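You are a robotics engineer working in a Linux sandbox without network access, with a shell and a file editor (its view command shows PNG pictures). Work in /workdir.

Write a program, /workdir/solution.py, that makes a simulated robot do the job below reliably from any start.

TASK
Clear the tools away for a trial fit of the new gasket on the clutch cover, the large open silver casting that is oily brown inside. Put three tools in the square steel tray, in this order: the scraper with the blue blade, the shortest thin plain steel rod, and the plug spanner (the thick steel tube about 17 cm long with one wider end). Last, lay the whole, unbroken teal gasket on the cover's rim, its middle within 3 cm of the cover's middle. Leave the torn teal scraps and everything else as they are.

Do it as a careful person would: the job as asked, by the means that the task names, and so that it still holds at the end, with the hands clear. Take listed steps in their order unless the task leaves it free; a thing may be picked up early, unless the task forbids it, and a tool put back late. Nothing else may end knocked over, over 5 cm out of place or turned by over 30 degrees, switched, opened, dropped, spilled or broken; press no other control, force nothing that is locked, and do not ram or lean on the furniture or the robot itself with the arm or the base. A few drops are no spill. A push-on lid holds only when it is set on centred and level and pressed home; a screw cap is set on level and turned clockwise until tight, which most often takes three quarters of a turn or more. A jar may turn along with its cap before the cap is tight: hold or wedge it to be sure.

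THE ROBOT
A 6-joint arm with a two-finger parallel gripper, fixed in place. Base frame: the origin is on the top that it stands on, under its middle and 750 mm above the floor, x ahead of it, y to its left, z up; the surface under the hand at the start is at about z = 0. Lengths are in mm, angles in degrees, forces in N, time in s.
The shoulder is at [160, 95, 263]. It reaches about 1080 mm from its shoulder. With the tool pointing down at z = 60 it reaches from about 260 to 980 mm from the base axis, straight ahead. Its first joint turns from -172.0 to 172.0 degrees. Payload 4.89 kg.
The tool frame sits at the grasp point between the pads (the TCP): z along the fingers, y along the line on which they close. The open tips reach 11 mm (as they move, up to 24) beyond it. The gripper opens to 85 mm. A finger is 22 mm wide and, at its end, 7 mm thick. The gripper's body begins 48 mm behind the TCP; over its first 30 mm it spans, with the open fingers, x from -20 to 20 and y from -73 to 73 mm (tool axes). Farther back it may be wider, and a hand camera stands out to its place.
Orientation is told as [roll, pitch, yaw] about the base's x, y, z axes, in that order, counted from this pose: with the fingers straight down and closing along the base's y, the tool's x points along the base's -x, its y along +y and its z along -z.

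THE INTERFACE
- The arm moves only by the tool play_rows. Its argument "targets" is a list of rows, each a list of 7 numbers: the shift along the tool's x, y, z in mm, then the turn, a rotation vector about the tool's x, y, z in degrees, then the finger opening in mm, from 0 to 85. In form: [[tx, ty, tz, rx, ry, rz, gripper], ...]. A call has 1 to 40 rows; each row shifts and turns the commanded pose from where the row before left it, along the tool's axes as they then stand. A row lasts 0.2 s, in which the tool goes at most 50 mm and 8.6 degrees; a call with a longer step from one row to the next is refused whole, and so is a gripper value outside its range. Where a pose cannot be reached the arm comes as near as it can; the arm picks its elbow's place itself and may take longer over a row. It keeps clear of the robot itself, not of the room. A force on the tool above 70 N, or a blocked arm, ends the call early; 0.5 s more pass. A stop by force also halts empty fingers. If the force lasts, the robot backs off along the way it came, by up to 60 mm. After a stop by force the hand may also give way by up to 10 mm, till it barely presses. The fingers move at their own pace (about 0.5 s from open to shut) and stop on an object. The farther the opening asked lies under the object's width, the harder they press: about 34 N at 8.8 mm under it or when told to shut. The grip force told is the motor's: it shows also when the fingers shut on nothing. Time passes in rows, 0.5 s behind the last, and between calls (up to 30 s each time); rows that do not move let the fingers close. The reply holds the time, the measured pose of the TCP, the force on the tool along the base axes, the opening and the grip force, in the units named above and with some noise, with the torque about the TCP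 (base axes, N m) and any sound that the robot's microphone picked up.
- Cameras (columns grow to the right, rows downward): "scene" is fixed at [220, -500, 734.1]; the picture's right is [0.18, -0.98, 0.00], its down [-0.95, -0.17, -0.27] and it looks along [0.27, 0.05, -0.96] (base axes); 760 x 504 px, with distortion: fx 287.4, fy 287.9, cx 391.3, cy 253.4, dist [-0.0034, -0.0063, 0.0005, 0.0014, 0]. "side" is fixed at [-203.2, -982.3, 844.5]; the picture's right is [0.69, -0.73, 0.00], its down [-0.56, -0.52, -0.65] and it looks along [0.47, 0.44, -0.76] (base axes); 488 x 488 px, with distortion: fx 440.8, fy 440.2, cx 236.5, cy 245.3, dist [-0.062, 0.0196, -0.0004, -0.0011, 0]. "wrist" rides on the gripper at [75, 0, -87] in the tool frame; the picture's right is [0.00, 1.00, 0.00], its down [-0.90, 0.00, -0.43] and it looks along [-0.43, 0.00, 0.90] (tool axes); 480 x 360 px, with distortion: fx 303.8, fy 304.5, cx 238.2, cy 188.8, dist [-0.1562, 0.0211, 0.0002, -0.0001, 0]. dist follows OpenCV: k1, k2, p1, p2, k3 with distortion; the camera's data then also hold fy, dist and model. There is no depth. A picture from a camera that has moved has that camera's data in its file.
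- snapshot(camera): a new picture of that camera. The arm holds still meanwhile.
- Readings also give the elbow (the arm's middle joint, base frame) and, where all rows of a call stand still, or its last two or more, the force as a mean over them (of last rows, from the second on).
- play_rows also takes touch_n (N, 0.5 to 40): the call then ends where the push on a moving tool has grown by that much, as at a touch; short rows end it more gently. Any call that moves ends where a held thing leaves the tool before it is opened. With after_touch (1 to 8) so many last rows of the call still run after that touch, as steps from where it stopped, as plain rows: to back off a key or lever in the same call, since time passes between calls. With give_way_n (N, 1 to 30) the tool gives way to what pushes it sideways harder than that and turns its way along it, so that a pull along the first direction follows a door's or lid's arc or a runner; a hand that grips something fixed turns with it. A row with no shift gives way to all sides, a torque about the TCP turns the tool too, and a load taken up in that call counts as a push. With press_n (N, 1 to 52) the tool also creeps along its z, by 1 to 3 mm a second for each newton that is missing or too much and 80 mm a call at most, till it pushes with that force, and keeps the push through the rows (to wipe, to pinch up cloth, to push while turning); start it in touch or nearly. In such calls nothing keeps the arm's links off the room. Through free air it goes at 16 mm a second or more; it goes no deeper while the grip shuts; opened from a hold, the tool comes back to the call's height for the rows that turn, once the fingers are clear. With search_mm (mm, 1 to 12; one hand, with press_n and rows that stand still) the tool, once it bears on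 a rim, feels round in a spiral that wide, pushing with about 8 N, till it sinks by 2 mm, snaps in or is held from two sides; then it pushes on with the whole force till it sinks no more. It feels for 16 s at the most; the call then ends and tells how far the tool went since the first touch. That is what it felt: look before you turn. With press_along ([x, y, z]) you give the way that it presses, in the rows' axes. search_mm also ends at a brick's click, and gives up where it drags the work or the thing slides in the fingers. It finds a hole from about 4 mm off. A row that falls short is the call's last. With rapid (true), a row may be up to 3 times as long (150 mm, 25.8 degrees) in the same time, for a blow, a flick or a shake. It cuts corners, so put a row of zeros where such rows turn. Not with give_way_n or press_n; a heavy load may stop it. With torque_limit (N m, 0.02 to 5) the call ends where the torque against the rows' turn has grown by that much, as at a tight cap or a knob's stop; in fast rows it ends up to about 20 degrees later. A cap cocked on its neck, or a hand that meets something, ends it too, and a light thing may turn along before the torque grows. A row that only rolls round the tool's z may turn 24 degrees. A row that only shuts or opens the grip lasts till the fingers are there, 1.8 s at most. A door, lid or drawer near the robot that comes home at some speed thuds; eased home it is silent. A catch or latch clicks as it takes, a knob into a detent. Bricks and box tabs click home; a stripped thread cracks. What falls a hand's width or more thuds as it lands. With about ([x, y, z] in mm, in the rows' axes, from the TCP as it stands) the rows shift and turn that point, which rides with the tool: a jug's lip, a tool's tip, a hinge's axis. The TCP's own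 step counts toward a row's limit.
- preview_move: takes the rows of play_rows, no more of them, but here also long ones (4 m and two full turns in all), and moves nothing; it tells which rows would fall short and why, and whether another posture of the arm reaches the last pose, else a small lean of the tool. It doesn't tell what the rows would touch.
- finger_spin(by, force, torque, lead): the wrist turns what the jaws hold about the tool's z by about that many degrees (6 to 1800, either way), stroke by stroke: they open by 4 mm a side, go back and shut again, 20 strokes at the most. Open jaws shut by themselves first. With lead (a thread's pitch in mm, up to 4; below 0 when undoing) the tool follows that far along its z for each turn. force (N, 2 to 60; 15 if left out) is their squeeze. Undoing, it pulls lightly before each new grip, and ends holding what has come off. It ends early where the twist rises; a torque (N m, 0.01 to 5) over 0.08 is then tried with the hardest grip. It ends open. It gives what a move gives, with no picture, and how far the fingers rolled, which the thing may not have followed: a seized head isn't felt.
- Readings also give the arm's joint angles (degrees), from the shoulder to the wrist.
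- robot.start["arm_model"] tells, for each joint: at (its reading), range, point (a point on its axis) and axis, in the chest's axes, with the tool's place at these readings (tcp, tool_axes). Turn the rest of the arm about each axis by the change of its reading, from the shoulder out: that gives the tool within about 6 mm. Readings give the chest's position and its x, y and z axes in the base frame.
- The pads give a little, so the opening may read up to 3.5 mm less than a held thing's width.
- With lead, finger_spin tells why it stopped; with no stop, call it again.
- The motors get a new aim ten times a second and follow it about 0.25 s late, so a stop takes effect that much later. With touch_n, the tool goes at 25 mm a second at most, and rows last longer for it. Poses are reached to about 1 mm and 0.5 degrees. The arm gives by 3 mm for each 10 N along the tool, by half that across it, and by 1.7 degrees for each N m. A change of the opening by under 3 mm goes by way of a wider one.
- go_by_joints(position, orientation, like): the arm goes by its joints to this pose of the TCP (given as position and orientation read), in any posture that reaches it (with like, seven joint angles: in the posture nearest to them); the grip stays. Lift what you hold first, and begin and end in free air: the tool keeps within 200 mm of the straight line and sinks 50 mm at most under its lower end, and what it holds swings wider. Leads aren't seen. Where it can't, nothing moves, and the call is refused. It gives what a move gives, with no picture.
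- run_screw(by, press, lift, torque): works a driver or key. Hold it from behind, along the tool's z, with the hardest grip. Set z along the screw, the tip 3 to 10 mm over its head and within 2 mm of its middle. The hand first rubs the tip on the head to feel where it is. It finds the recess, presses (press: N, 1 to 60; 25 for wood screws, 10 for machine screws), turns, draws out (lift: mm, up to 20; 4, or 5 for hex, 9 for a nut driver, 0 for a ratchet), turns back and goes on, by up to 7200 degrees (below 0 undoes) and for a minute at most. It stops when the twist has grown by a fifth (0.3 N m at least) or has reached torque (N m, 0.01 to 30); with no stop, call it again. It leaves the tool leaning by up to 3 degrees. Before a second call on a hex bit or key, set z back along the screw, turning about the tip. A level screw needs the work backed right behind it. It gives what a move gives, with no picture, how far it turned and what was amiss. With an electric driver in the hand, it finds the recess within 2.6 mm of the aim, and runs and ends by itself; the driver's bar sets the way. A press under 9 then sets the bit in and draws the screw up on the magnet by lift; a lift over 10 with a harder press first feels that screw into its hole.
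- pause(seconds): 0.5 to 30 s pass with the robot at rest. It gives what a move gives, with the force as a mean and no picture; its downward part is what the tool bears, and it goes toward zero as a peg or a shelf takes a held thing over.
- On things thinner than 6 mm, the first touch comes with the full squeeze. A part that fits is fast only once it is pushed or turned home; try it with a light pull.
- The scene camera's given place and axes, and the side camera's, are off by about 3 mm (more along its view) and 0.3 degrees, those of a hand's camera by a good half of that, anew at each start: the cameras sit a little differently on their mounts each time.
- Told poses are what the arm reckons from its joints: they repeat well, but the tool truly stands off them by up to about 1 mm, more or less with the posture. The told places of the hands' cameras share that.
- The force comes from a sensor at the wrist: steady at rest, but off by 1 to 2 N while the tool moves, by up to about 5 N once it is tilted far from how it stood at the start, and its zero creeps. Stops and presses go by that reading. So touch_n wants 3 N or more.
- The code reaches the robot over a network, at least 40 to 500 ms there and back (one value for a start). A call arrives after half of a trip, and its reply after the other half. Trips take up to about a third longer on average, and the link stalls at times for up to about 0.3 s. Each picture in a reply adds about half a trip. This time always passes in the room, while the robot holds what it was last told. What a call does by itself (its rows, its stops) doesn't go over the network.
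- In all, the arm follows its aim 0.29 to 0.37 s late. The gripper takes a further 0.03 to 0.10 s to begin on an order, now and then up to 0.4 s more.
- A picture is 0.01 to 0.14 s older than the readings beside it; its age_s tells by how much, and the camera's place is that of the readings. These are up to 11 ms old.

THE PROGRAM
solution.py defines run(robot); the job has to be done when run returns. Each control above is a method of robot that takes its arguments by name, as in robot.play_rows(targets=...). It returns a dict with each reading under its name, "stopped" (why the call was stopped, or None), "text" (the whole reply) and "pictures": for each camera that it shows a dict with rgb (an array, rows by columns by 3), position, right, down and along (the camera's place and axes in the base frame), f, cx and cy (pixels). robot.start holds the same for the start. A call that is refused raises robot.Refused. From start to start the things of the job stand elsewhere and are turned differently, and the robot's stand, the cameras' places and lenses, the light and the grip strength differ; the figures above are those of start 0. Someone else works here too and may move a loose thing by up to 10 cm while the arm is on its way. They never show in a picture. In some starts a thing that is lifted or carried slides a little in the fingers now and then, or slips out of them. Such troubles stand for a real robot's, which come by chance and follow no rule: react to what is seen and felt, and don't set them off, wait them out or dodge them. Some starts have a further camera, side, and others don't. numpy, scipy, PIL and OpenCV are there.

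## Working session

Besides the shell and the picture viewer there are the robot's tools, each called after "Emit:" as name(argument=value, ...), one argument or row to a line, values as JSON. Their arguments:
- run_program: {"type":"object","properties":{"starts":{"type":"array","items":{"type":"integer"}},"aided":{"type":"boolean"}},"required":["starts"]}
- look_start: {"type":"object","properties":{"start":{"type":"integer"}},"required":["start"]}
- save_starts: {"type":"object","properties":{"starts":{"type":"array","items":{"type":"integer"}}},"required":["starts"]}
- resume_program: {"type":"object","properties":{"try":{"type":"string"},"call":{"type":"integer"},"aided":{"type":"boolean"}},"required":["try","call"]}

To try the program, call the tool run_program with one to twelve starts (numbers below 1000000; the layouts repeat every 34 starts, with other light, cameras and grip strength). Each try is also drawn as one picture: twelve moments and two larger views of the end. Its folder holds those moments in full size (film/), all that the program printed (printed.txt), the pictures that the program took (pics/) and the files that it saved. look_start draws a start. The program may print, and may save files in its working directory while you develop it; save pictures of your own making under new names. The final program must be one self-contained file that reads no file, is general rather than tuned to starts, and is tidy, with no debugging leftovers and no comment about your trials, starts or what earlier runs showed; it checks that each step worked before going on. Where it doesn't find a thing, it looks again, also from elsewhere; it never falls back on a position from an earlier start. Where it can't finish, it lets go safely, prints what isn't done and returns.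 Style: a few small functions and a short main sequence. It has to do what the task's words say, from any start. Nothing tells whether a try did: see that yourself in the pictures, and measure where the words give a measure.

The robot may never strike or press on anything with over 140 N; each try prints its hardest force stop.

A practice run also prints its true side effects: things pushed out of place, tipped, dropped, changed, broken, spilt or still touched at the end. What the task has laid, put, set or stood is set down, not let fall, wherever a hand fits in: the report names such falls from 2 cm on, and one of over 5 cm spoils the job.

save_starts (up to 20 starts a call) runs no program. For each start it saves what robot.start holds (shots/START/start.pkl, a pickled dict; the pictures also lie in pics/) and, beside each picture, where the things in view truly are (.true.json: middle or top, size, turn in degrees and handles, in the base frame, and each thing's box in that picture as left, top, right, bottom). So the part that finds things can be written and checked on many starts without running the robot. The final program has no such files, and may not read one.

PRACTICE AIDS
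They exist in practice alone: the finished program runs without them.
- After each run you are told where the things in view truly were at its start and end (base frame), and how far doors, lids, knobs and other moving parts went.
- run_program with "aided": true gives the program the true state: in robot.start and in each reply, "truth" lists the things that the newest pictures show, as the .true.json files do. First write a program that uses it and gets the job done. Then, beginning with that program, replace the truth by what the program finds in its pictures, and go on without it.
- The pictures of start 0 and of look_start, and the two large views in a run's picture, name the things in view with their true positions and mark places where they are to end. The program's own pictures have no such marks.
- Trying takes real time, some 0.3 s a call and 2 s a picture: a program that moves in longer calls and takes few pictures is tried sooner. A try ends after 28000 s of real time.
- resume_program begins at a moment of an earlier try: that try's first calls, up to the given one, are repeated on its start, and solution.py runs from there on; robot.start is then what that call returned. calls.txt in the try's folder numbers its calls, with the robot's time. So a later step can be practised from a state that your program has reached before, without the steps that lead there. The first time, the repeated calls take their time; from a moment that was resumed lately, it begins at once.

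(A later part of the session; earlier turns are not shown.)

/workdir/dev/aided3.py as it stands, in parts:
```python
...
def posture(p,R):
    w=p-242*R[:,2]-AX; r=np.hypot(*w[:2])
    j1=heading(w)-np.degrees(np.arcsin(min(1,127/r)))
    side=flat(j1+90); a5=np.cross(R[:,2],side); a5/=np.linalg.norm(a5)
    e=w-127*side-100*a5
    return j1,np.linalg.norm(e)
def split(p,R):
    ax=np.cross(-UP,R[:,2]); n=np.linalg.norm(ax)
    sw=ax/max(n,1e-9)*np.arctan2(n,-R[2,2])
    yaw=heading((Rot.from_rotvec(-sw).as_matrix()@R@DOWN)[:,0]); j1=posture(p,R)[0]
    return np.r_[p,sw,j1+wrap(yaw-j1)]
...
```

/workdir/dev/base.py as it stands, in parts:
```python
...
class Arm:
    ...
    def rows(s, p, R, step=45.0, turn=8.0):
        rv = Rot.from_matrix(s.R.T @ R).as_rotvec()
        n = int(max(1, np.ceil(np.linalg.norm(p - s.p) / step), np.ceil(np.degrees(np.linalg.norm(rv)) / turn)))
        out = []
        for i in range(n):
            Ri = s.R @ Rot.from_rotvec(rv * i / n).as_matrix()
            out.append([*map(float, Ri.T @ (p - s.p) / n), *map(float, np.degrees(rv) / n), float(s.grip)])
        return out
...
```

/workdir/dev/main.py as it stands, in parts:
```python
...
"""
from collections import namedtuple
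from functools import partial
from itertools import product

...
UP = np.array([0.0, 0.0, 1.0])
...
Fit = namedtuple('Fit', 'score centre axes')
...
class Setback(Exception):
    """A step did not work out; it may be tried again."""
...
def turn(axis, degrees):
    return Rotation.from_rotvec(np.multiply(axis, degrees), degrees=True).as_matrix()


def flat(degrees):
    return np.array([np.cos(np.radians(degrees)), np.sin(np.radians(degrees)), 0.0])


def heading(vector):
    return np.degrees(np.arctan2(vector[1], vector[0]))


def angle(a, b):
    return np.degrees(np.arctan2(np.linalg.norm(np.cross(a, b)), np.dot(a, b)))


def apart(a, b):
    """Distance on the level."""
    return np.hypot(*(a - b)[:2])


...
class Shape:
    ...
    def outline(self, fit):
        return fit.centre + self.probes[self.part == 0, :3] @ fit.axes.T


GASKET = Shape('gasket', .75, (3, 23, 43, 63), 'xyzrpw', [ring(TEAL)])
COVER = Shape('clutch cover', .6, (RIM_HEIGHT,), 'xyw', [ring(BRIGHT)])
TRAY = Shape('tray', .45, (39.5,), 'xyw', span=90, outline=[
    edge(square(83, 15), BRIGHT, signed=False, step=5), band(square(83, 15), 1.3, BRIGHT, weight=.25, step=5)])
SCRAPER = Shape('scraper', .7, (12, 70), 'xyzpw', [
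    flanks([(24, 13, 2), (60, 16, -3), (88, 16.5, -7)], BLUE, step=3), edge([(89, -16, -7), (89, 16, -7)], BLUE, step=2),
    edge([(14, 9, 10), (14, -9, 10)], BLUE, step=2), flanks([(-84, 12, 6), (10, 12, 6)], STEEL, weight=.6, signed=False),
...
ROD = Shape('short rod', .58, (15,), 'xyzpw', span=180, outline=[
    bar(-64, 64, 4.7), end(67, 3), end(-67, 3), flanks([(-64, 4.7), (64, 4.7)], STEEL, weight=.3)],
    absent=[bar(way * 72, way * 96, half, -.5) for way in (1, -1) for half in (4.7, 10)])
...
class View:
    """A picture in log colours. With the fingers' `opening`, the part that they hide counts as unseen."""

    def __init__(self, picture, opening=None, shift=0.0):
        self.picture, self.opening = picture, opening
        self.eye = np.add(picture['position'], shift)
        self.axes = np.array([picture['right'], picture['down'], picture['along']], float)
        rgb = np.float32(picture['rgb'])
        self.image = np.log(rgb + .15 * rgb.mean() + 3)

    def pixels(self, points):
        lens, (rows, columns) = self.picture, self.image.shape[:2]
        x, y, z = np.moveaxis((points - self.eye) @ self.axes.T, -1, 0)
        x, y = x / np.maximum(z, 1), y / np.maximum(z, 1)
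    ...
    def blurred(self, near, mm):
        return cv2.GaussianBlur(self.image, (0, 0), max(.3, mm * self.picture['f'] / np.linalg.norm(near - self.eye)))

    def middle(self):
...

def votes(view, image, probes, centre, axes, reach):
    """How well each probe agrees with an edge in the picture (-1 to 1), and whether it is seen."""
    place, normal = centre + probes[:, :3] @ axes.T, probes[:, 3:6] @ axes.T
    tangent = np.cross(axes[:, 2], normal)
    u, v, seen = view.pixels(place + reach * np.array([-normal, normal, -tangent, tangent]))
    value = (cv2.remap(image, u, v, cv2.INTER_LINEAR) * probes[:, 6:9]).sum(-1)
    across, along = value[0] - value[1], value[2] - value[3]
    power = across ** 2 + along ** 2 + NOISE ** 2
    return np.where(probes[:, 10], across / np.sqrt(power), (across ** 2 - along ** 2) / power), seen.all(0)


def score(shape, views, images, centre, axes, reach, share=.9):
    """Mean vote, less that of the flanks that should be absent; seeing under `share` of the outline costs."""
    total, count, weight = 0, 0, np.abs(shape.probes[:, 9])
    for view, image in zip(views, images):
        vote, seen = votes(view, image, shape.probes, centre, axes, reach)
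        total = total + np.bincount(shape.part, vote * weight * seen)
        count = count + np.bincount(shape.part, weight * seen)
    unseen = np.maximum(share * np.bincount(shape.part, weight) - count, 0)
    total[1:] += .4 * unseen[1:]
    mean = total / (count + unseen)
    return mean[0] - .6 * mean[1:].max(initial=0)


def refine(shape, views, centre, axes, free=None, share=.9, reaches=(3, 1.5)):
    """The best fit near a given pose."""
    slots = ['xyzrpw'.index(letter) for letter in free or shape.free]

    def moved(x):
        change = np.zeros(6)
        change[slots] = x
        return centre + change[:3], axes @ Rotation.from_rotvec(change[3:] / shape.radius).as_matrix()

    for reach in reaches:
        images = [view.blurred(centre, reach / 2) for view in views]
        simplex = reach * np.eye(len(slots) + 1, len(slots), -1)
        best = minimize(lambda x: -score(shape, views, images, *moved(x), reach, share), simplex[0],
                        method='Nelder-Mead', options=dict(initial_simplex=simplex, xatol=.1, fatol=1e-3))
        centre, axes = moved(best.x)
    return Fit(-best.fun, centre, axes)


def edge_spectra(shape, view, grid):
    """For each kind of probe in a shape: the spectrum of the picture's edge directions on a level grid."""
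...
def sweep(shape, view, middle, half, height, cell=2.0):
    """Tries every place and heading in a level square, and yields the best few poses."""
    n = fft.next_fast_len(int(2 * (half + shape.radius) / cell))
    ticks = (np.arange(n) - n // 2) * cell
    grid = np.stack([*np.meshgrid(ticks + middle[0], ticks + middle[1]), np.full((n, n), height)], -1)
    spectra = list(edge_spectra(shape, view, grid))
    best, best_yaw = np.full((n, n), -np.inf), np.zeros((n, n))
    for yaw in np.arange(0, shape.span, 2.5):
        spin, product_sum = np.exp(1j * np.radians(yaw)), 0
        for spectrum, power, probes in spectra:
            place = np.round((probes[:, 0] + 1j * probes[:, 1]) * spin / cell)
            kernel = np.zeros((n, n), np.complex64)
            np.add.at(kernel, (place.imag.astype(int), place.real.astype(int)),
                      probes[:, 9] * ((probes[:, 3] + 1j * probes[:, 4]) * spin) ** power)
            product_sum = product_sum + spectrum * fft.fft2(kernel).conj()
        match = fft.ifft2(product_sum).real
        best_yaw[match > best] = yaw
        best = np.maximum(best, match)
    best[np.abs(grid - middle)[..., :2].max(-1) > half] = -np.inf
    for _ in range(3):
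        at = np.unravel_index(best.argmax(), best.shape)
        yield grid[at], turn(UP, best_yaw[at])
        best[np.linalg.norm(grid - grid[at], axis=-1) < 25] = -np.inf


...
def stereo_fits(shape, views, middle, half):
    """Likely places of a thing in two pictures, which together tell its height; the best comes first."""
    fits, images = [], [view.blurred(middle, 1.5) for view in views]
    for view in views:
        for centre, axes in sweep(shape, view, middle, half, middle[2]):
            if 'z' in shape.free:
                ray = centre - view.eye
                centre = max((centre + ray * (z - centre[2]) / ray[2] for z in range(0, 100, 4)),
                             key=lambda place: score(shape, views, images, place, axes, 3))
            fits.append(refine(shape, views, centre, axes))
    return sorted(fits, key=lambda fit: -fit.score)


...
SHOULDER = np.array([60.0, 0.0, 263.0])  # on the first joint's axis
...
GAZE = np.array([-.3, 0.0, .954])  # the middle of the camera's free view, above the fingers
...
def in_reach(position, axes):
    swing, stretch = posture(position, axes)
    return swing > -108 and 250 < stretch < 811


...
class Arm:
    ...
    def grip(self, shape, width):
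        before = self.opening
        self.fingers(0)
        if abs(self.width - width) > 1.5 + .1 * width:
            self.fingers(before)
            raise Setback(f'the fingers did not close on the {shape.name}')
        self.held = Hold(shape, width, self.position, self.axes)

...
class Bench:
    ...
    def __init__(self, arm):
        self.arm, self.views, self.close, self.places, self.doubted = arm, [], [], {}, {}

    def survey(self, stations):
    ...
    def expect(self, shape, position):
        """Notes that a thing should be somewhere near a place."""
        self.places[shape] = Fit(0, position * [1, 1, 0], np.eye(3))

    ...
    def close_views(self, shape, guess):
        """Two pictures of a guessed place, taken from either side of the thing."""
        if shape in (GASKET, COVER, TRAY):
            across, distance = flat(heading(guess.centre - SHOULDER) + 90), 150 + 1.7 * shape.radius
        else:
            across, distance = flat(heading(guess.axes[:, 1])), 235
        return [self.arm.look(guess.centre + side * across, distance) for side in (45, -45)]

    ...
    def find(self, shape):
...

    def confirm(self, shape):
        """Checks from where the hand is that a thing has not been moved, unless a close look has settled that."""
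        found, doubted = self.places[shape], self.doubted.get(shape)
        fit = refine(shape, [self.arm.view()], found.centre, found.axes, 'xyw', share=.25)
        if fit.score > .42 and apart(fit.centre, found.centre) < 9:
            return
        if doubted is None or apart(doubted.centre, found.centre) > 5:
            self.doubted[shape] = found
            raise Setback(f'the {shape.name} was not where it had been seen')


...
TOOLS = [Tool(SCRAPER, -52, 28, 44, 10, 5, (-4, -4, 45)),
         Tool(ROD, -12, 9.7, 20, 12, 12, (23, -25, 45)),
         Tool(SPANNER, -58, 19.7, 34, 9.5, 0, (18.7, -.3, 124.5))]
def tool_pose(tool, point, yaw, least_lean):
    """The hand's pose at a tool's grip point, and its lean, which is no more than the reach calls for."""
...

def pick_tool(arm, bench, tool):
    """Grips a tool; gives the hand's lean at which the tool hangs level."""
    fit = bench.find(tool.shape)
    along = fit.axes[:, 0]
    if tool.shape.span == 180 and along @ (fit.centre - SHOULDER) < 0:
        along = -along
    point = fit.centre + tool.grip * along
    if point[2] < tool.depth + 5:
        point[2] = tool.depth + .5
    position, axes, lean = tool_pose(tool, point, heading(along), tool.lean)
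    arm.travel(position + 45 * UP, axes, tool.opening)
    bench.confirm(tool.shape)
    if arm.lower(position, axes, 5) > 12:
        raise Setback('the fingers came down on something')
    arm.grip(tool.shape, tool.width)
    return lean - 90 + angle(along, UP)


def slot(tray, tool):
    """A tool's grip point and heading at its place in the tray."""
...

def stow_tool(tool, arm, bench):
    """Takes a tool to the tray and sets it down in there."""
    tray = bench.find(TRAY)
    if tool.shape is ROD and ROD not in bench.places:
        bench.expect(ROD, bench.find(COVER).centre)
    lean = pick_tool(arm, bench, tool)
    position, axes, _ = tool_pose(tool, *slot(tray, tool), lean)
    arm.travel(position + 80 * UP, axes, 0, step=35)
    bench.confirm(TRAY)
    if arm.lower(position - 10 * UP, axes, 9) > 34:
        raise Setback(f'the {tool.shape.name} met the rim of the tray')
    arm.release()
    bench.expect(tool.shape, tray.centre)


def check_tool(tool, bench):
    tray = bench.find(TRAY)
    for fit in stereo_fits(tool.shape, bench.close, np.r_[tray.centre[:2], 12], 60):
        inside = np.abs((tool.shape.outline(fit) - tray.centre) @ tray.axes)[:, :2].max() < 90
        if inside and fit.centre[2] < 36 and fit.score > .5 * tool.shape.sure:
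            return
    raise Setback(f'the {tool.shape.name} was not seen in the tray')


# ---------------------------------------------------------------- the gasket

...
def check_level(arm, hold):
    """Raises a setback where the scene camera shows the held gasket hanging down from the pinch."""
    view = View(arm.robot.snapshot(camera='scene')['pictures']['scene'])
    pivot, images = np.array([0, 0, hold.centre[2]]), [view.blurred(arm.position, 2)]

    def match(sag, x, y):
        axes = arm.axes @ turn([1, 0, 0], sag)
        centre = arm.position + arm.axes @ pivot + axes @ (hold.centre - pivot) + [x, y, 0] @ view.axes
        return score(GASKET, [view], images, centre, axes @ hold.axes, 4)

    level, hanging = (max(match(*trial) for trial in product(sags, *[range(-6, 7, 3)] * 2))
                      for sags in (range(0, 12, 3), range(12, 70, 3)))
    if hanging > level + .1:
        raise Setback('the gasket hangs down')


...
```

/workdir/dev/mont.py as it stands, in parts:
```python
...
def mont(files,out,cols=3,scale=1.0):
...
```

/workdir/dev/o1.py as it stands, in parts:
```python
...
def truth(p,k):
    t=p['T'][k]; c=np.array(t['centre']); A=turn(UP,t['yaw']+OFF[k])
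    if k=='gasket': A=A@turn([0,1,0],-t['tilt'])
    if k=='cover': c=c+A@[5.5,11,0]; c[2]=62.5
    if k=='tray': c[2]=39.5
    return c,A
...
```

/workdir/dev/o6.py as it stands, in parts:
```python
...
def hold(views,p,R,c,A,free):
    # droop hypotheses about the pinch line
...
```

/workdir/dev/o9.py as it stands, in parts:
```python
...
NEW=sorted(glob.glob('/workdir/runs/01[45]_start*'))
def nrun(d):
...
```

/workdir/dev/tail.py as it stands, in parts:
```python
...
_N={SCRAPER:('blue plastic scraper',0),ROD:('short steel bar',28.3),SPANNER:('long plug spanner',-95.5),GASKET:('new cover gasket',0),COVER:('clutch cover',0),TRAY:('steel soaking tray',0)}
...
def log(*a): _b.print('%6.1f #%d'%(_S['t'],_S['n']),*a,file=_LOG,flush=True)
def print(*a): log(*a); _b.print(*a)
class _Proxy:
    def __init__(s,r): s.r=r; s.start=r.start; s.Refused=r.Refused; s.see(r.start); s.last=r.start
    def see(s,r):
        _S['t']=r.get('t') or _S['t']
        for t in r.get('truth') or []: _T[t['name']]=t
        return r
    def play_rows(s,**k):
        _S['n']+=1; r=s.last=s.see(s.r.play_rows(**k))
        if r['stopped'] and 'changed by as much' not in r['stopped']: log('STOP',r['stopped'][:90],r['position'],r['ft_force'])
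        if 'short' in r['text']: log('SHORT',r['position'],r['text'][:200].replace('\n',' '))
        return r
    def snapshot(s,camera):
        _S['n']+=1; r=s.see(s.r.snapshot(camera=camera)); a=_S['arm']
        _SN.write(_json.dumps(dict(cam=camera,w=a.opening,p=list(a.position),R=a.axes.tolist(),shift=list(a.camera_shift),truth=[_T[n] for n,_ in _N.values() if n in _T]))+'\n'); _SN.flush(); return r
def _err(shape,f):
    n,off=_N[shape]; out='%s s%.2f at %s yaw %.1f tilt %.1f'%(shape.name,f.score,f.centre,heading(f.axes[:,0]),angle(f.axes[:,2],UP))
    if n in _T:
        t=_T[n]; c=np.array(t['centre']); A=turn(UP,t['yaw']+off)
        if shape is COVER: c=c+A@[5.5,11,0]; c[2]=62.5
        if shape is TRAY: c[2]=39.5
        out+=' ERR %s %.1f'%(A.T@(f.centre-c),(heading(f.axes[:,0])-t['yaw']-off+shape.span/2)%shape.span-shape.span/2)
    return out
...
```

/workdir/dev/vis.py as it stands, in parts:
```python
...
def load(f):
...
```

```bash
cd /workdir && cat > dev/o11.py <<'E'
from o9 import *
def tray_pairs(r):
    out=[]
    for i in range(len(r)-1):
        a,b=r[i],r[i+1]
        if a['cam']==b['cam']=='wrist' and a['w']==85 and b['w']==85 and 'tray' in b['T']:
            c=np.array(b['T']['tray']['centre']); c[2]=39.5
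            def off(p):
                d=c-p['position']; return angle(d,p['R']@GAZE),np.linalg.norm(d)
            if all(off(p)[0]<14 and abs(off(p)[1]-294)<25 for p in (a,b)): out.append((a,b))
    return out
if __name__=='__main__':
    ims=[]
    for d in NEW[:6]:
        P=tray_pairs(nrun(d)); print(d,len(P))
        ims+=[cv2.cvtColor(p['rgb'][20:280,110:370],cv2.COLOR_RGB2BGR) for p in (P[-2][0],P[-1][0],P[-1][1])]
    mont(ims,'view/trays.png',6,1.0)
E
python3 dev/o11.py; python3 - <<'E'
import glob,json
for d in sorted(glob.glob('/workdir/shots/*'),key=lambda s:int(s.split('/')[-1]))[:34]:
    T={}
    for f in glob.glob(d+'/pics/*.true.json'):
        j=json.load(open(f)); j=j if isinstance(j,list) else j.get('things',j)
        for t in j: T[t['name']]=t
    print(d.split('/')[-1],[[round(x) for x in T[n]['centre'][:2]] if n in T else None for n in ('clutch cover','steel soaking tray','new cover gasket')],end='; ')
E
```

```text
/workdir/runs/014_start30 8
/workdir/runs/015_start31 9
/workdir/runs/015_start32 8
/workdir/runs/015_start33 8
/workdir/runs/015_start36 8
/workdir/runs/015_start48 8
0 [[418, -182], [235, -895], [53, -493]]; 1 [[454, -147], [257, -882], [88, -457]]; 2 [[454, -147], [350, -984], [88, -457]]; 3 [[454, -218], [232, -933], [88, -528]]; 4 [[454, -218], [237, -903], [88, -528]]; 5 [[489, -182], [284, -848], [124, -493]]; 6 [[454, -218], [221, -935], [88, -528]]; 7 [[489, -182], [283, -847], [123, -493]]; 8 [[489, -182], [255, -817], [123, -493]]; 9 [[454, -147], [150, -781], [88, -457]]; 10 [[454, -218], [345, -973], [88, -528]]; 11 [[489, -182], [286, -866], [123, -493]]; 12 [[454, -147], [237, -818], [88, -457]]; 13 [[489, -182], [276, -867], [123, -493]]; 14 [[454, -218], [335, -924], [88, -528]]; 15 [[454, -218], [271, -889], [88, -528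]]; 16 [[489, -182], [357, -969], [123, -493]]; 17 [[489, -182], [333, -880], [124, -493]]; 18 [[489, -182], [299, -947], [124, -493]]; 19 [[489, -182], [313, -854], [124, -493]]; 20 [[489, -182], [280, -844], [123, -493]]; 21 [[489, -182], [156, -826], [124, -493]]; 22 [[454, -147], [290, -839], [88, -457]]; 23 [[454, -218], [308, -1016], [88, -528]]; 24 [[489, -182], [387, -946], [123, -493]]; 25 [[489, -182], [301, -894], [123, -493]]; 26 [[489, -182], [287, -895], [123, -493]]; 27 [[454, -218], [310, -980], [88, -528]]; 28 [[489, -182], [390, -908], [124, -493]]; 29 [[489, -182], [316, -983], [124, -493]]; 30 [[489, -182], [319, -911], [124, -493]]; 31 [[454, -147], [362, -946], [88, -457]]; 32 [[454, -147], [191, -860], [88, -457]]; 33 [[489, -182], [362, -921], [124, -493]]; 
```

View /workdir/view/trays.png

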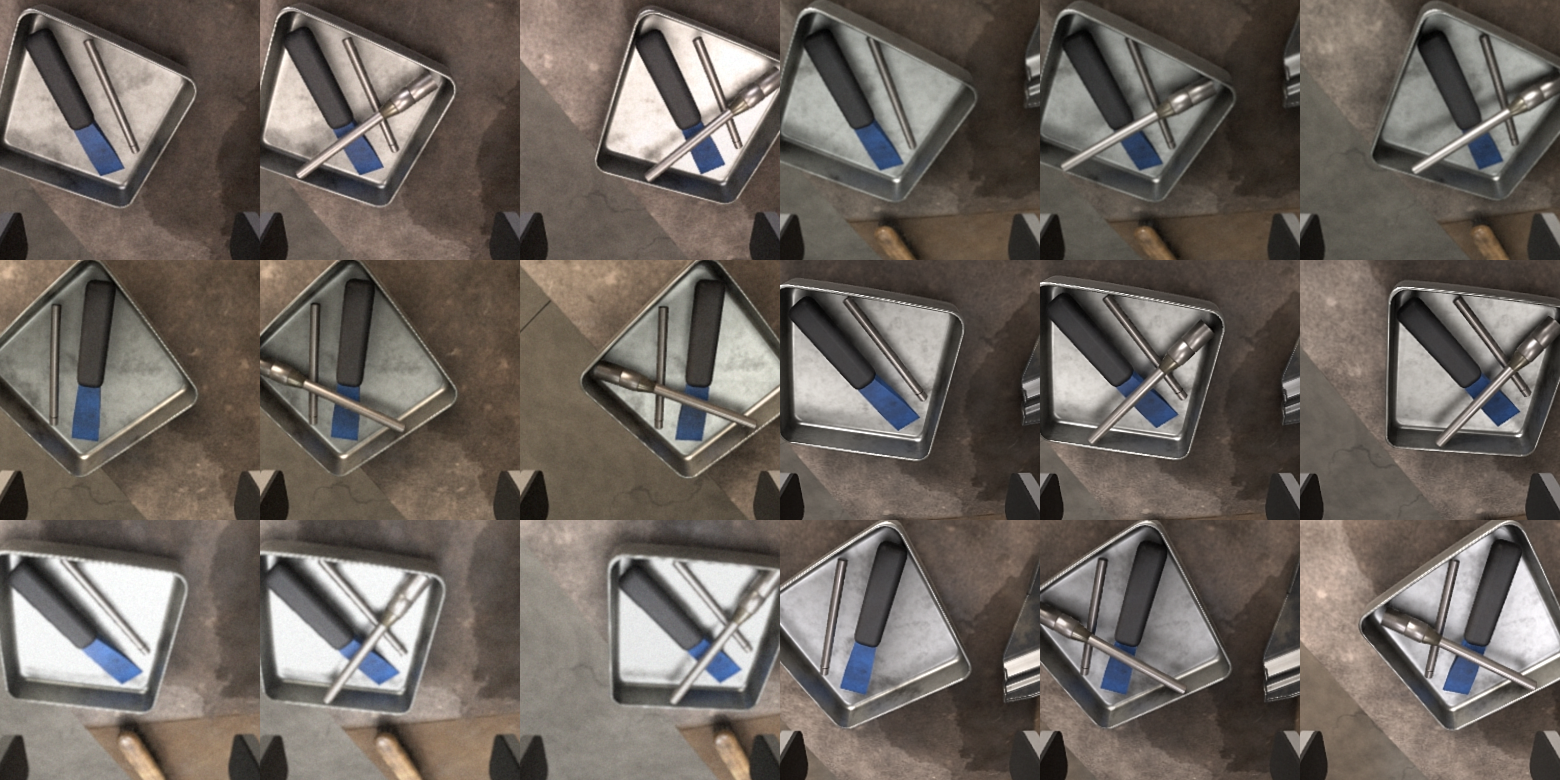

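```bash
cd /workdir && cat > dev/o12.py <<'E'
from o11 import *
for d in NEW+RUNS[12:]:
    r=run_(d); p=r[-1]; T=p['T']
    ct,At=truth(p,'tray')
    away = heading(ct - SHOULDER); ahead = away + (heading(At[:, 0]) - away + 45) % 90 - 45; way=1 if ahead>away else -1
    B=np.array([flat(ahead-90*way),flat(ahead),UP])
    row=d[-11:]
    for k in ('scraper','rod','spanner'):
        c,A=truth(p,k); a=B@A[:,0]
        row+=' | %s %s hd %.0f tilt %s'%(k[:3],(B@(c-ct*[1,1,0])).round(),heading(a),T[k].get('tilt'))
    cc=B@(c-ct*[1,1,0]); print(row,'ends',(cc+87*a)[:2].round(),(cc-87*a)[:2].round())
print(T['spanner'],T['tray'])
E
python3 dev/o12.py
```

```text
014_start30 | scr [-8.  1. 15.] hd 44 tilt 0 | rod [ 22. -24.   9.] hd 44 tilt 13 | spa [23.  6. 26.] hd 122 tilt 13 ends [-23.  80.] [ 68. -69.]
015_start31 | scr [-6.  3. 15.] hd 42 tilt 0 | rod [ 22. -26.   9.] hd 45 tilt 13 | spa [17.  1. 32.] hd 128 tilt 17 ends [-37.  69.] [ 71. -67.]
015_start32 | scr [-7. -1. 15.] hd 43 tilt 0 | rod [ 23. -25.   9.] hd 45 tilt 13 | spa [24.  1. 26.] hd 122 tilt 23 ends [-21.  75.] [ 70. -73.]
015_start33 | scr [-9. -4. 15.] hd 43 tilt 0 | rod [ 22. -27.   9.] hd 44 tilt 13 | spa [25.  8. 22.] hd -58 tilt 94 ends [ 72. -65.] [-22.  82.]
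015_start36 | scr [-7. -0. 15.] hd 43 tilt 0 | rod [ 21. -27.   9.] hd 44 tilt 13 | spa [30.  4. 24.] hd 120 tilt 28 ends [-13.  80.] [ 73. -71.]
015_start48 | scr [-8. -2. 15.] hd 43 tilt 0 | rod [ 24. -27.   9.] hd 46 tilt 13 | spa [17.  4. 27.] hd 124 tilt 10 ends [-32.  77.] [ 65. -68.]
015_start57 | scr [-5. -1. 15.] hd 42 tilt 0 | rod [ 27. -25.   9.] hd 45 tilt 13 | spa [23.  2. 26.] hd 120 tilt 10 ends [-19.  77.] [ 66. -74.]
012_start15 | scr [-9. -5. 15.] hd 44 tilt 0 | rod [ 22. -25.   9.] hd 46 tilt 17 | spa [29.  4. 25.] hd 134 tilt 53 ends [-31.  67.] [ 88. -59.]
013_start17 | scr [-10.  -2.  15.] hd 46 tilt 0 | rod [ 21. -25.   9.] hd 45 tilt 13 | spa [28.  5. 25.] hd 146 tilt 71 ends [-44.  53.] [101. -43.]
013_start18 | scr [-11.  -3.  15.] hd 47 tilt 0 | rod [ 20. -23.   9.] hd 38 tilt 43 | spa [27.  4. 23.] hd 127 tilt 40 ends [-26.  73.] [ 80. -65.]
013_start19 | scr [-9. -6. 15.] hd 45 tilt 0 | rod [ 23. -25.   9.] hd 46 tilt 13 | spa [23.  2. 27.] hd 128 tilt 42 ends [-30.  71.] [ 76. -67.]
013_start20 | scr [-9. -3. 15.] hd 46 tilt 0 | rod [ 24. -24.   9.] hd 44 tilt 13 | spa [29.  7. 20.] hd -46 tilt 93 ends [ 90. -56.] [-32.  69.]
013_start21 | scr [-10.  -3.  15.] hd 46 tilt 0 | rod [ 22. -25.   9.] hd 45 tilt 13 | spa [29.  5. 25.] hd 140 tilt 66 ends [-38.  60.] [ 97. -51.]
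013_start22 | scr [-10.  -3.  15.] hd 45 tilt 0 | rod [ 21. -22.   9.] hd 38 tilt 43 | spa [30.  5. 21.] hd 125 tilt 71 ends [-20.  77.] [ 79. -66.]
013_start24 | scr [-8. -6. 15.] hd 45 tilt 0 | rod [ 25. -27.   9.] hd 51 tilt 43 | spa [29.  5. 25.] hd 136 tilt 60 ends [-34.  65.] [ 92. -55.]
013_start25 | scr [-10.  -4.  15.] hd 46 tilt 0 | rod [ 23. -24.   9.] hd 45 tilt 13 | spa [27.  5. 22.] hd 124 tilt 55 ends [-21.  77.] [ 75. -68.]
013_start26 | scr [-8. -2. 15.] hd 44 tilt 0 | rod [ 25. -24.   9.] hd 46 tilt 13 | spa [29.  5. 25.] hd 144 tilt 68 ends [-41.  57.] [ 99. -47.]
013_start27 | scr [-11.  -4.  15.] hd 46 tilt 0 | rod [ 23. -26.   9.] hd 45 tilt 13 | spa [25.  6. 25.] hd 143 tilt 64 ends [-44.  59.] [ 94. -47.]
013_start28 | scr [-11.  -3.  15.] hd 47 tilt 0 | rod [ 24. -27.   9.] hd 51 tilt 43 | spa [26.  2. 25.] hd 125 tilt 36 ends [-24.  73.] [ 77. -69.]
013_start29 | scr [-10.  -4.  15.] hd 46 tilt 0 | rod [ 23. -26.   9.] hd 46 tilt 13 | spa [23.  2. 25.] hd 122 tilt 9 ends [-24.  76.] [ 69. -71.]
{'name': 'long plug spanner', 'centre': [299.0, -998.0, 25.0], 'size': [34.0, 175.0, 21.0], 'yaw': 74.0, 'tilt': 9, 'foot_top_z': [1.0, 49.0]} {'name': 'steel soaking tray', 'centre': [316.0, -983.0, 20.0], 'size': [170.0, 170.0, 40.0], 'yaw': 126.0, 'tilt': 0, 'foot_top_z': [0.0, 40.0]}
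```

```bash
cd /workdir && cat > dev/o13.py <<'E'
from o11 import *
import copy
def plain(s,absent=True):
    t=copy.copy(s); keep=(s.probes[:,10]==0)&(absent|(s.part==0)); t.probes,t.part=s.probes[keep],s.part[keep]; return t
def one(d):
    P=tray_pairs(nrun(d)); out=[]
    for j in (-5,-4,-3,-2,-1):
        a,b=P[j]; vs=[V(a),V(b)]; ct,At=truth(b,'tray'); tray=refine(TRAY,vs,ct,At)
        for k,tool in (('rod',TOOLS[1]),('spanner',TOOLS[2])):
            c,A=truth(b,k); there=apart(c,ct)<80
            g,yaw=slot(tray,tool); c0=g-tool.grip*flat(yaw); c0[2]=10 if k=='rod' else 22
            sh=plain(SH[k],False)
            fs=[refine(sh,vs,c0+s*flat(yaw+90),turn(UP,yaw+w),'xyzpw',reaches=(4,2,1.5)) for s in (-8,0,8) for w in (-5,0,5)]
            fs=[f for f in fs if apart(f.centre,c0)<25 and angle(f.axes[:,0],flat(yaw))<20]
            f=max(fs,key=lambda f:f.score,default=Fit(0,c0,np.eye(3)))
            e=(f.centre+np.outer([87,-87],f.axes[:,0])-tray.centre*[1,1,0])@tray.axes
            out.append((k,there,d[-7:],j,round(f.score,2),(turn(UP,yaw).T@(f.centre-c0)).round(),round((heading(f.axes[:,0])-yaw+90)%180-90),e.round().ravel() if k=='spanner' else ''))
    return out
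if __name__=='__main__':
    O=[x for o in Pool(2).map(one,NEW) for x in o]
    for k in ('rod','spanner'):
        for o in O:
            if o[0]==k and o[1] and o[3]==(-3 if k=='rod' else -1): print(*o)
        print('false',sorted(o[4] for o in O if o[0]==k and not o[1]))
E
python3 dev/o13.py
```

```text
rod True start30 -3 0.93 [-0. -2. -0.] 0 
rod True start31 -3 0.9 [ 0. -1. -1.] 0 
rod True start32 -3 0.94 [ 1. -0.  1.] 0 
rod True start33 -3 0.85 [-3.  0. -9.] 0 
rod True start36 -3 0.75 [-8. -1.  4.] 2 
rod True start48 -3 0.93 [-0. -2.  2.] 0 
rod True start57 -3 0.74 [-0. -1. -3.] 1 
false [0, np.float64(0.44), np.float64(0.46), np.float64(0.59), np.float64(0.66), np.float64(0.68), np.float64(0.71)]
spanner True start30 -1 0.67 [ 2.  7. -3.] 6 [ 82. -19.  21. -71.  65.  16.]
spanner True start31 -1 0.7 [14. -1.  9.] 2 [ 36.  85.  36. -56. -62.  25.]
spanner True start32 -1 0.62 [-0.  0.  8.] -8 [-20.  77.  31.  57. -79.  28.]
spanner True start33 -1 0.74 [3. 7. 8.] 1 [-25. -78.  40.  70.  67.  19.]
spanner True start36 -1 0.53 [-3.  4. -4.] 7 [-15. -77.  16.  64.  78.  21.]
spanner True start48 -1 0.6 [ 4.  1. -5.] -7 [ 80.  24.  15. -74. -55.  19.]
spanner True start57 -1 0.47 [4. 1. 2.] -8 [ 23. -80.  24. -54.  76.  24.]
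false [np.float64(0.0), np.float64(0.0), np.float64(0.02), np.float64(0.03), np.float64(0.03), np.float64(0.03), np.float64(0.03), np.float64(0.03), np.float64(0.04), np.float64(0.05), np.float64(0.05), np.float64(0.07), np.float64(0.07), np.float64(0.07), np.float64(0.08), np.float64(0.08), np.float64(0.08), np.float64(0.09), np.float64(0.09), np.float64(0.09), np.float64(0.09), np.float64(0.09), np.float64(0.09), np.float64(0.1), np.float64(0.13), np.float64(0.13), np.float64(0.17), np.float64(0.21)]
```

```bash
cd /workdir && cat > dev/o14.py <<'E'
from o9 import *
for d in RUNS+NEW:
    S=[json.loads(l) for l in open(d+'/snaps.jsonl')]
    m=min(S,key=lambda s:posture(np.array(s['p']),np.array(s['R']))[1])
    st=posture(np.array(m['p']),np.array(m['R']))
    if st[1]<275: print(d[-11:],np.round(st),np.round(m['p']),'tilt %.0f'%angle(np.array(m['R'])[:,2],-UP))
E
python3 dev/o14.py; grep -n "stretch" dev/aided3.py dev/base.py | head; grep -h "pose" runs/015_start3[26]/log.txt | head -12
```

```text
009_start10 [-55. 255.] [ 378. -226.   88.] tilt 5
009_start11 [-47. 267.] [ 415. -191.   88.] tilt 5
009_start12 [-48. 217.] [ 379. -157.   88.] tilt 5
009_start13 [-47. 267.] [ 413. -191.   88.] tilt 5
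009_start14 [-55. 255.] [ 379. -227.   88.] tilt 5
009_start16 [-47. 268.] [ 414. -192.   88.] tilt 5
/009_start2 [-47. 218.] [ 378. -156.   89.] tilt 5
009_start23 [-55. 254.] [ 378. -227.   88.] tilt 5
/009_start6 [-55. 255.] [ 378. -227.   88.] tilt 5
/009_start7 [-47. 266.] [ 413. -191.   88.] tilt 5
/009_start8 [-47. 266.] [ 413. -191.   88.] tilt 5
/009_start9 [-47. 217.] [ 378. -156.   89.] tilt 5
012_start15 [-55. 254.] [ 378. -227.   87.] tilt 5
013_start17 [-47. 267.] [ 413. -192.   88.] tilt 5
013_start18 [-47. 265.] [ 414. -191.   87.] tilt 5
013_start19 [-47. 267.] [ 414. -192.   89.] tilt 5
013_start20 [-47. 266.] [ 414. -192.   89.] tilt 5
013_start21 [-47. 267.] [ 414. -191.   88.] tilt 5
013_start22 [-47. 218.] [ 378. -156.   88.] tilt 5
013_start24 [-47. 268.] [ 414. -192.   88.] tilt 5
013_start25 [-47. 266.] [ 414. -192.   88.] tilt 5
013_start26 [-47. 267.] [ 413. -190.   88.] tilt 5
013_start27 [-55. 254.] [ 378. -227.   89.] tilt 5
013_start28 [-47. 266.] [ 414. -191.   89.] tilt 5
013_start29 [-47. 267.] [ 414. -192.   88.] tilt 5
015_start31 [-30. 251.] [ 456. -120.   84.] tilt 16
015_start32 [-30. 253.] [ 457. -121.   84.] tilt 16
015_start36 [-33. 252.] [ 459. -123.   83.] tilt 13
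015_start48 [-55. 267.] [ 378. -226.  132.] tilt 5
015_start57 [-55. 266.] [ 376. -225.  132.] tilt 5
  31.9 #16   pose [ 379.7 -151.9   87.2] lean 5 tilt 19
  39.3 #20   pose [ 184.3 -800.3   30.2] lean 5 tilt 5
  84.1 #46   pose [ 456.7 -121.2   39.5] lean 12 tilt 16
  93.7 #51   pose [ 154.7 -847.    31.3] lean 14 tilt 14
 134.4 #71   pose [ 642.3 -445.7   24.9] lean 0 tilt 0
 147.4 #76   pose [ 118.7 -868.2   30.1] lean 4 tilt 4
  32.9 #16   pose [ 379.7 -152.6   88.8] lean 5 tilt 19
  40.1 #20   pose [ 299.5 -945.5   31.3] lean 15 tilt 16
  85.2 #46   pose [ 459.2 -123.2   37.3] lean 12 tilt 13
  94.8 #51   pose [ 353.4 -942.4   31.7] lean 21 tilt 21
 134.2 #71   pose [ 639.8 -445.1   24.9] lean 0 tilt 0
 146.7 #76   pose [ 391.3 -919.7   31.2] lean 15 tilt 17
```

```bash
cd /workdir && cp dev/main.py dev/main_v1.py && python3 - <<'E'
import re
s=open('dev/main.py').read()
def rep(a,b,n=1):
    global s
    assert s.count(a)==n,(a,s.count(a)); s=s.replace(a,b)
rep("from collections import namedtuple\n","from collections import namedtuple\nfrom copy import copy\n")
rep('''        return fit.centre + self.probes[self.part == 0, :3] @ fit.axes.T
''','''        return fit.centre + self.probes[self.part == 0, :3] @ fit.axes.T

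    def against_steel(self):
        """The bare outline for a steel background, against which a steel thing need not be the brighter."""
        plain = copy(self)
        keep = (self.part == 0) & ((self.probes[:, 10] == 0) | (self.probes[:, 6] < 0))
        plain.probes, plain.part = self.probes[keep], self.part[keep]
        return plain
''')
rep('''    """A picture in log colours. With the fingers' `opening`, the part that they hide counts as unseen."""

    def __init__(self, picture, opening=None, shift=0.0):
        self.picture, self.opening = picture, opening
''','''    """A picture in log colours. With the fingers' `opening`, the part that they hide counts as unseen."""

    def __init__(self, picture, opening=None, shift=0.0):
        self.picture, self.opening, self.earlier = picture, opening, None
''')
rep('''        return cv2.GaussianBlur(self.image, (0, 0), max(.3, mm * self.picture['f'] / np.linalg.norm(near - self.eye)))
''','''        view = self.less(self.earlier and self.earlier.blurred(near, mm))
        sigma = max(.3, mm * self.picture['f'] / np.linalg.norm(near - self.eye))
        view.image = cv2.GaussianBlur(self.image, (0, 0), sigma)
        return view

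    def less(self, earlier):
        """This view without the edges that an earlier view of the place already had."""
        view = copy(self)
        view.earlier = earlier
        return view
''')
rep("def votes(view, image, probes, centre, axes, reach):","def votes(view, probes, centre, axes, reach):")
rep("cv2.remap(image, u, v, cv2.INTER_LINEAR) * probes","cv2.remap(view.image, u, v, cv2.INTER_LINEAR) * probes")
rep('''    return np.where(probes[:, 10], across / np.sqrt(power), (across ** 2 - along ** 2) / power), seen.all(0)
''','''    vote = np.where(probes[:, 10], across / np.sqrt(power), (across ** 2 - along ** 2) / power)
    if view.earlier:
        vote -= np.maximum(votes(view.earlier, probes, centre, axes, reach)[0], 0)
    return vote, seen.all(0)
''')
rep("def score(shape, views, images, centre, axes, reach, share=.9):","def score(shape, views, centre, axes, reach, share=.9):")
rep('''    for view, image in zip(views, images):
        vote, seen = votes(view, image, shape.probes, centre, axes, reach)''','''    for view in views:
        vote, seen = votes(view, shape.probes, centre, axes, reach)''')
rep('''        images = [view.blurred(centre, reach / 2) for view in views]''','''        soft = [view.blurred(centre, reach / 2) for view in views]''')
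rep("-score(shape, views, images, *moved(x), reach, share)","-score(shape, soft, *moved(x), reach, share)")
rep('''    spectra = list(edge_spectra(shape, view, grid))
''','''    spectra = list(edge_spectra(shape, view, grid))
    if view.earlier:
        spectra += [(-spectrum, *rest) for spectrum, *rest in edge_spectra(shape, view.earlier, grid)]
''')
rep("fits, images = [], [view.blurred(middle, 1.5) for view in views]","fits, soft = [], [view.blurred(middle, 1.5) for view in views]")
rep("score(shape, views, images, place, axes, 3)","score(shape, soft, place, axes, 3)")
rep("250 < stretch < 811","190 < stretch < 811")
rep("> 1.5 + .1 * width","> 1.5 + .15 * width")
a=s.index("    pivot, images = np.array([0, 0, hold.centre[2]])"); b=s.index("        raise Setback('the gasket hangs down')")
s=s[:a]+'''    pivot, fits = np.array([0, 0, hold.centre[2]]), []
    for sag in range(0, 64, 8):
        axes = arm.axes @ turn([1, 0, 0], sag)
        centre = arm.position + arm.axes @ pivot + axes @ (hold.centre - pivot)
        fits.append(refine(GASKET, [view], centre, axes @ hold.axes, reaches=(8, 4)))
    best = max(fits, key=lambda fit: fit.score)
    if best.score > fits[0].score + .15 and angle(best.axes[:, 2], arm.axes @ hold.axes[:, 2]) > 12:
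'''+s[b:]
open('dev/main.py','w').write(s)
E
cat > dev/o13.py <<'E'
from o11 import *
def one(d):
    P=tray_pairs(nrun(d)); out=[]
    for k,i,j in (('scraper',0,-5),('rod',-4,-3),('spanner',-2,-1),('rod',-5,-4),('spanner',-3,-2)):
        vs=[V(b).less(V(a)) for a,b in zip(P[i],P[j])]; b=P[j][1]; ct,At=truth(b,'tray')
        c,A=truth(b,k); there=apart(c,ct)<80
        fs=stereo_fits(SH[k].against_steel(),vs,np.r_[ct[:2],15],60); f=fs[0]
        tray=refine(TRAY,[V(b) for b in P[j]],ct,At)
        out.append((k,there,d[-7:],round(f.score,2),err(k,f,c,A).round(),'tilt %.0f z %.0f out %.0f'%(angle(f.axes[:,2],UP),f.centre[2],np.abs((SH[k].outline(f)-tray.centre)@tray.axes)[:,:2].max()),[round(float(g.score),2) for g in fs[1:] if apart(g.centre,f.centre)>12]))
    return out
if __name__=='__main__':
    O=[x for o in Pool(2).map(one,NEW) for x in o]
    for k in ('scraper','rod','spanner'):
        for o in O:
            if o[0]==k and o[1]: print(*o)
        print('false',sorted(float(o[3]) for o in O if o[0]==k and not o[1]))
E
python3 dev/o13.py
```

```text
scraper True start30 0.91 [-3.  0. -0.  0.] tilt 1 z 15 out 73 [0.47, 0.44]
scraper True start31 0.89 [-8.  1.  3.  1.] tilt 0 z 18 out 74 [0.77, 0.55, 0.38]
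scraper True start32 0.88 [-1. -2. -1.  1.] tilt 0 z 14 out 73 [0.37, 0.25, 0.22]
scraper True start33 0.91 [-1. -3. -5.  1.] tilt 1 z 10 out 76 [0.49, 0.48]
scraper True start36 0.91 [-0. -2. -4.  2.] tilt 1 z 11 out 74 [0.49, 0.44]
scraper True start48 0.9 [  4.   0. -12.  -0.] tilt 2 z 3 out 74 [0.88, 0.22]
scraper True start57 0.88 [-0. -2. -2. -1.] tilt 1 z 13 out 74 [0.51, 0.48, 0.23]
false []
rod True start30 0.05 [-45.  -4.  67.  -0.] tilt 1 z 76 out 99 [0.03, -0.0, -0.03, -0.04]
rod True start30 0.83 [  1.  -1. -13.   0.] tilt 7 z -4 out 73 [0.67, 0.66, 0.64]
rod True start31 -0.01 [  5. -13.  19.  -3.] tilt 3 z 28 out 64 [-0.02, -0.02, -0.03, -0.03, -0.03]
rod True start31 0.86 [-1.  0. -2. -1.] tilt 1 z 7 out 73 [0.7, 0.68, 0.65, 0.65]
rod True start32 0.13 [-14.  13.  58.  -1.] tilt 1 z 67 out 72 [0.1, -0.01, -0.03, -0.04]
rod True start32 0.84 [-3. -1.  5. -0.] tilt 1 z 14 out 75 [0.76, 0.54, 0.53]
rod True start33 0.07 [-11. -10.   7.  -1.] tilt 1 z 16 out 75 [0.0, -0.01, -0.02, -0.04, -0.06]
rod True start33 0.81 [  4.   1. -12.  -0.] tilt 6 z -3 out 76 [0.65, 0.61, 0.6, 0.51]
rod True start36 0.02 [-15.  -1.  16.   0.] tilt 2 z 25 out 82 [0.01, 0.0, -0.01, -0.06, -0.06]
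rod True start36 0.74 [ 5.  1. -7. -0.] tilt 0 z 2 out 75 []
rod True start48 -0.0 [-44.  56.  45.  -0.] tilt 4 z 54 out 94 [-0.02, -0.03, -0.04, -0.04]
rod True start48 0.89 [-2.  0.  2. -1.] tilt 1 z 11 out 75 [0.73, 0.72, 0.66]
rod True start57 0.04 [-29. -12.  41.  -0.] tilt 2 z 50 out 102 [0.01, 0.0, 0.0, -0.02, -0.05]
rod True start57 0.63 [11. -6. -5. -1.] tilt 1 z 4 out 87 [0.52, 0.52, 0.44, 0.43]
false []
spanner True start30 0.56 [  9.   4. -17.   4.] tilt 1 z 9 out 95 [0.44, 0.41, 0.37, 0.35]
spanner True start31 0.61 [ 13.   7. -13.   5.] tilt 5 z 19 out 92 [0.37, 0.34, 0.34, 0.34]
spanner True start32 0.56 [ 16. -10. -23.  -7.] tilt 4 z 3 out 102 [0.55, 0.54, 0.38, 0.27]
spanner True start33 0.66 [   0.    0.   -5. -177.] tilt 0 z 17 out 85 [0.63, 0.51, 0.51, 0.43, 0.36]
spanner True start36 0.45 [-10.  -1. -17. 179.] tilt 2 z 7 out 81 [0.45, 0.43, 0.26, 0.26]
spanner True start48 0.51 [ 12.  -7. -10.  -2.] tilt 2 z 17 out 95 [0.45, 0.43, 0.32, 0.31]
spanner True start57 0.51 [-4.  2.  6. -5.] tilt 1 z 32 out 83 [0.39, 0.38, 0.3, 0.3]
false [-0.02, -0.01, 0.0, 0.0, 0.01, 0.01, 0.02]
```

```bash
cd /workdir && python3 - <<'E'
s=open('dev/main.py').read()
def rep(a,b,n=1):
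    global s
    assert s.count(a)==n,(a,s.count(a)); s=s.replace(a,b)
rep('''        self.arm, self.views, self.close, self.places, self.doubted = arm, [], [], {}, {}
''','''        self.arm, self.places, self.doubted = arm, {}, {}
        self.views, self.close = [], []  # of the last survey, and of the last thing found
        self.tray_before = {}  # for each tool, close views of the tray without it
''')
rep('''    def confirm(self, shape):''','''    def find_in_tray(self, shape):
        """Where a tool lies in the tray, going by what is new there; None if it is not there."""
        plain, fit = shape.against_steel(), self.find(TRAY)
        fit, views = fit._replace(centre=np.r_[fit.centre[:2], 15]), self.close
        for half in (80, 30):
            views = views or self.close_views(shape, fit)
            fit, views = stereo_fits(plain, [*map(View.less, views, self.tray_before[shape])], fit.centre, half)[0], []
            if fit.score < .3:
                return None
        return fit

    def confirm(self, shape):''')
a=s.index("def pick_tool("); b=s.index("    along = fit.axes[:, 0]")
s=s[:a]+'''def pick_tool(arm, bench, tool, fit):
    """Grips a tool; gives the hand's lean at which the tool hangs level."""
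'''+s[b:]
a=s.index("def stow_tool("); b=s.index("    position, axes, _ = tool_pose(tool, *slot")
s=s[:a]+'''def locate_tool(bench, shape):
    """Finds the tray and a tool; one that has left the hand may lie in the tray."""
    if shape in bench.tray_before and not bench.places[shape].score:
        fit = bench.find_in_tray(shape)
        if fit:
            bench.places[shape] = fit
            return bench.places[TRAY], fit
    else:
        bench.find(TRAY)
    bench.tray_before[shape] = bench.close
    if shape is ROD and ROD not in bench.places:
        bench.expect(ROD, bench.find(COVER).centre)
    return bench.places[TRAY], bench.find(shape)


def stow_tool(tool, arm, bench):
    """Takes a tool to the tray and sets it down in there."""
    tray, fit = locate_tool(bench, tool.shape)
    lean = pick_tool(arm, bench, tool, fit)
'''+s[b:]
a=s.index("def check_tool("); b=s.index("# ---------------------------------------------------------------- the gasket")
s=s[:a]+'''def check_tool(tool, bench):
    fit = tool.shape in bench.tray_before and bench.find_in_tray(tool.shape)
    if not fit:
        raise Setback(f'the {tool.shape.name} was not seen in the tray')
    tray = bench.places[TRAY]
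    if fit.centre[2] > 45 or np.abs((tool.shape.outline(fit) - tray.centre) @ tray.axes)[:, :2].max() > 100:
        raise Setback(f'the {tool.shape.name} sticks out of the tray')


'''+s[b:]
open('dev/main.py','w').write(s)
t=open('dev/tail.py').read()
t=t.replace("n,off=_N[shape]; out=","shape=next(k for k in _N if k.name==shape.name); n,off=_N[shape]; out=")
t=t.replace('''        _S['n']+=1; r=s.last=s.see(s.r.play_rows(**k))
''','''        k=_drop(s,k)
        _S['n']+=1; r=s.last=s.see(s.r.play_rows(**k))
''')
t=t.replace("class _Proxy:",'''DROPS={}
def _drop(s,k):
    a=_S['arm']; rows=k['targets']
    if not a.held: _S['calls']=0; return k
    _S['calls']+=1; spec=DROPS.get(a.held.shape.name)
    if spec and spec[0][0]==_S['calls']:
        i=int(spec.pop(0)[1]*(len(rows)-1)); w=a.held.width+12
        k=dict(k); k['targets']=rows[:i+1]+[[0.]*6+[w]]*4+[[0.]*7]*3
        if len(k['targets'])>40: k['targets']=rows[:33]+k['targets'][-7:]
        k.pop('touch_n',0); log('DROP',a.held.shape.name,'row',i,'of',len(rows))
    return k
class _Proxy:''')
open('dev/tail.py','w').write(t)
E
cat > dev/build.sh <<'E'
#!/bin/bash
cd /workdir; cat dev/main.py dev/tail.py > solution.py; [ -n "$1" ] && echo "$1" >> solution.py; python3 -c "import solution" && rm -f log.txt snaps.jsonl
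E
chmod +x dev/build.sh; dev/build.sh "DROPS.update({'scraper':[(2,.4)],'short rod':[(2,.45)],'plug spanner':[(2,.4)],'gasket':[(2,.3)]})"; tail -2 solution.py
```

```text
    t0=_time.process_time(); _run(_Proxy(robot)); log('end cpu %.0f'%(_time.process_time()-t0))
DROPS.update({'scraper':[(2,.4)],'short rod':[(2,.45)],'plug spanner':[(2,.4)],'gasket':[(2,.3)]})
```

Emit:
run_program(
  starts=[1],
  aided=true,
)

```text
start 1: the program ran to its end; ended at 445 s after 208 calls; force stops 0; side effects: none; picture: runs/016_start1/film.png
truly, at the start (base frame, mm): blue plastic scraper middle [415.0, -194.0, 73.0], turned -45.0 degrees; steel soaking tray middle [257.0, -882.0, 20.0], turned -96.0 degrees; short steel bar middle [471.0, -129.0, 24.0], turned -49.0 degrees; long plug spanner middle [597.0, -486.0, 10.0], turned -45.0 degrees; new cover gasket middle [88.0, -457.0, 43.0], turned -45.0 degrees; clutch cover middle [454.0, -147.0, 31.0], turned -45.0 degrees; folding footrest middle [604.0, -122.0, 303.0], turned to -0.0 degrees (shut 0.0, open 80.0); rear brake pedal middle [656.0, -247.0, 264.0], turned to -0.0 degrees (shut 0.0, open 11.0); clutch hub middle [436.0, -342.0, 16.0], turned -45.0 degrees; clutch release lever middle [440.0, -15.0, 31.0], turned to -0.0 degrees (shut 0.0, open 35.0); gasket scrap middle [239.0, -172.0, 1.0], turned -45.0 degrees; black breather cover middle [256.0, -28.0, 10.0], turned -45.0 degrees; T-handle socket wrench middle [574.0, -443.0, 7.0], turned -45.0 degrees; dried mud crumb middle [697.0, -155.0, 4.0], turned -45.0 degrees; torn gasket strip middle [359.0, 64.0, 1.0], turned -45.0 degrees; thin gasket shred middle [636.0, -418.0, 1.0], turned -45.0 degrees
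truly, at the end (base frame, mm): blue plastic scraper middle [247.0, -879.0, 15.0], turned -50.0 degrees; steel soaking tray middle [257.0, -882.0, 20.0], turned -95.0 degrees; short steel bar middle [282.0, -861.0, 9.0], turned -71.0 degrees; long plug spanner middle [281.0, -888.0, 23.0], turned -32.0 degrees; new cover gasket middle [464.0, -141.0, 63.0], turned -44.0 degrees; clutch cover middle [453.0, -147.0, 31.0], turned -45.0 degrees; folding footrest middle [604.0, -122.0, 303.0], turned to -0.0 degrees (shut 0.0, open 80.0); rear brake pedal middle [656.0, -247.0, 264.0], turned to -0.0 degrees (shut 0.0, open 11.0); clutch release lever middle [440.0, -15.0, 31.0], turned to -0.0 degrees (shut 0.0, open 35.0); gasket scrap middle [239.0, -172.0, 1.0], turned -45.0 degrees; black breather cover middle [256.0, -28.0, 10.0], turned -45.0 degrees; clutch hub middle [436.0, -342.0, 16.0], turned -45.0 degrees; torn gasket strip middle [359.0, 64.0, 1.0], turned -45.0 degrees
truly, parts that move: folding footrest turns from 0 (shut) to 80 (open) degrees: -0 at the start, -0 to -0 on the way, -0 at the end; rear brake pedal turns from 0 (shut) to 11 (open) degrees: -0 at the start, -0 to -0 on the way, -0 at the end; clutch release lever turns from 0 (shut) to 35 (open) degrees: -0 at the start, -0 to -0 on the way, -0 at the end; yellow oil pump gear turns from 0 (shut) to 360 (open) degrees: 0 at the start, 0 to 0 on the way, 0 at the end
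Setback: the scraper slipped out of the fingers
Done: put the scraper in the tray
Setback: the short rod slipped out of the fingers
Done: put the short rod in the tray
Setback: the plug spanner slipped out of the fingers
Done: put the plug spanner in the tray
Setback: the gasket slipped out of the fingers
Setback: the gasket slipped out of the fingers
Done: lay the gasket on the cover
```

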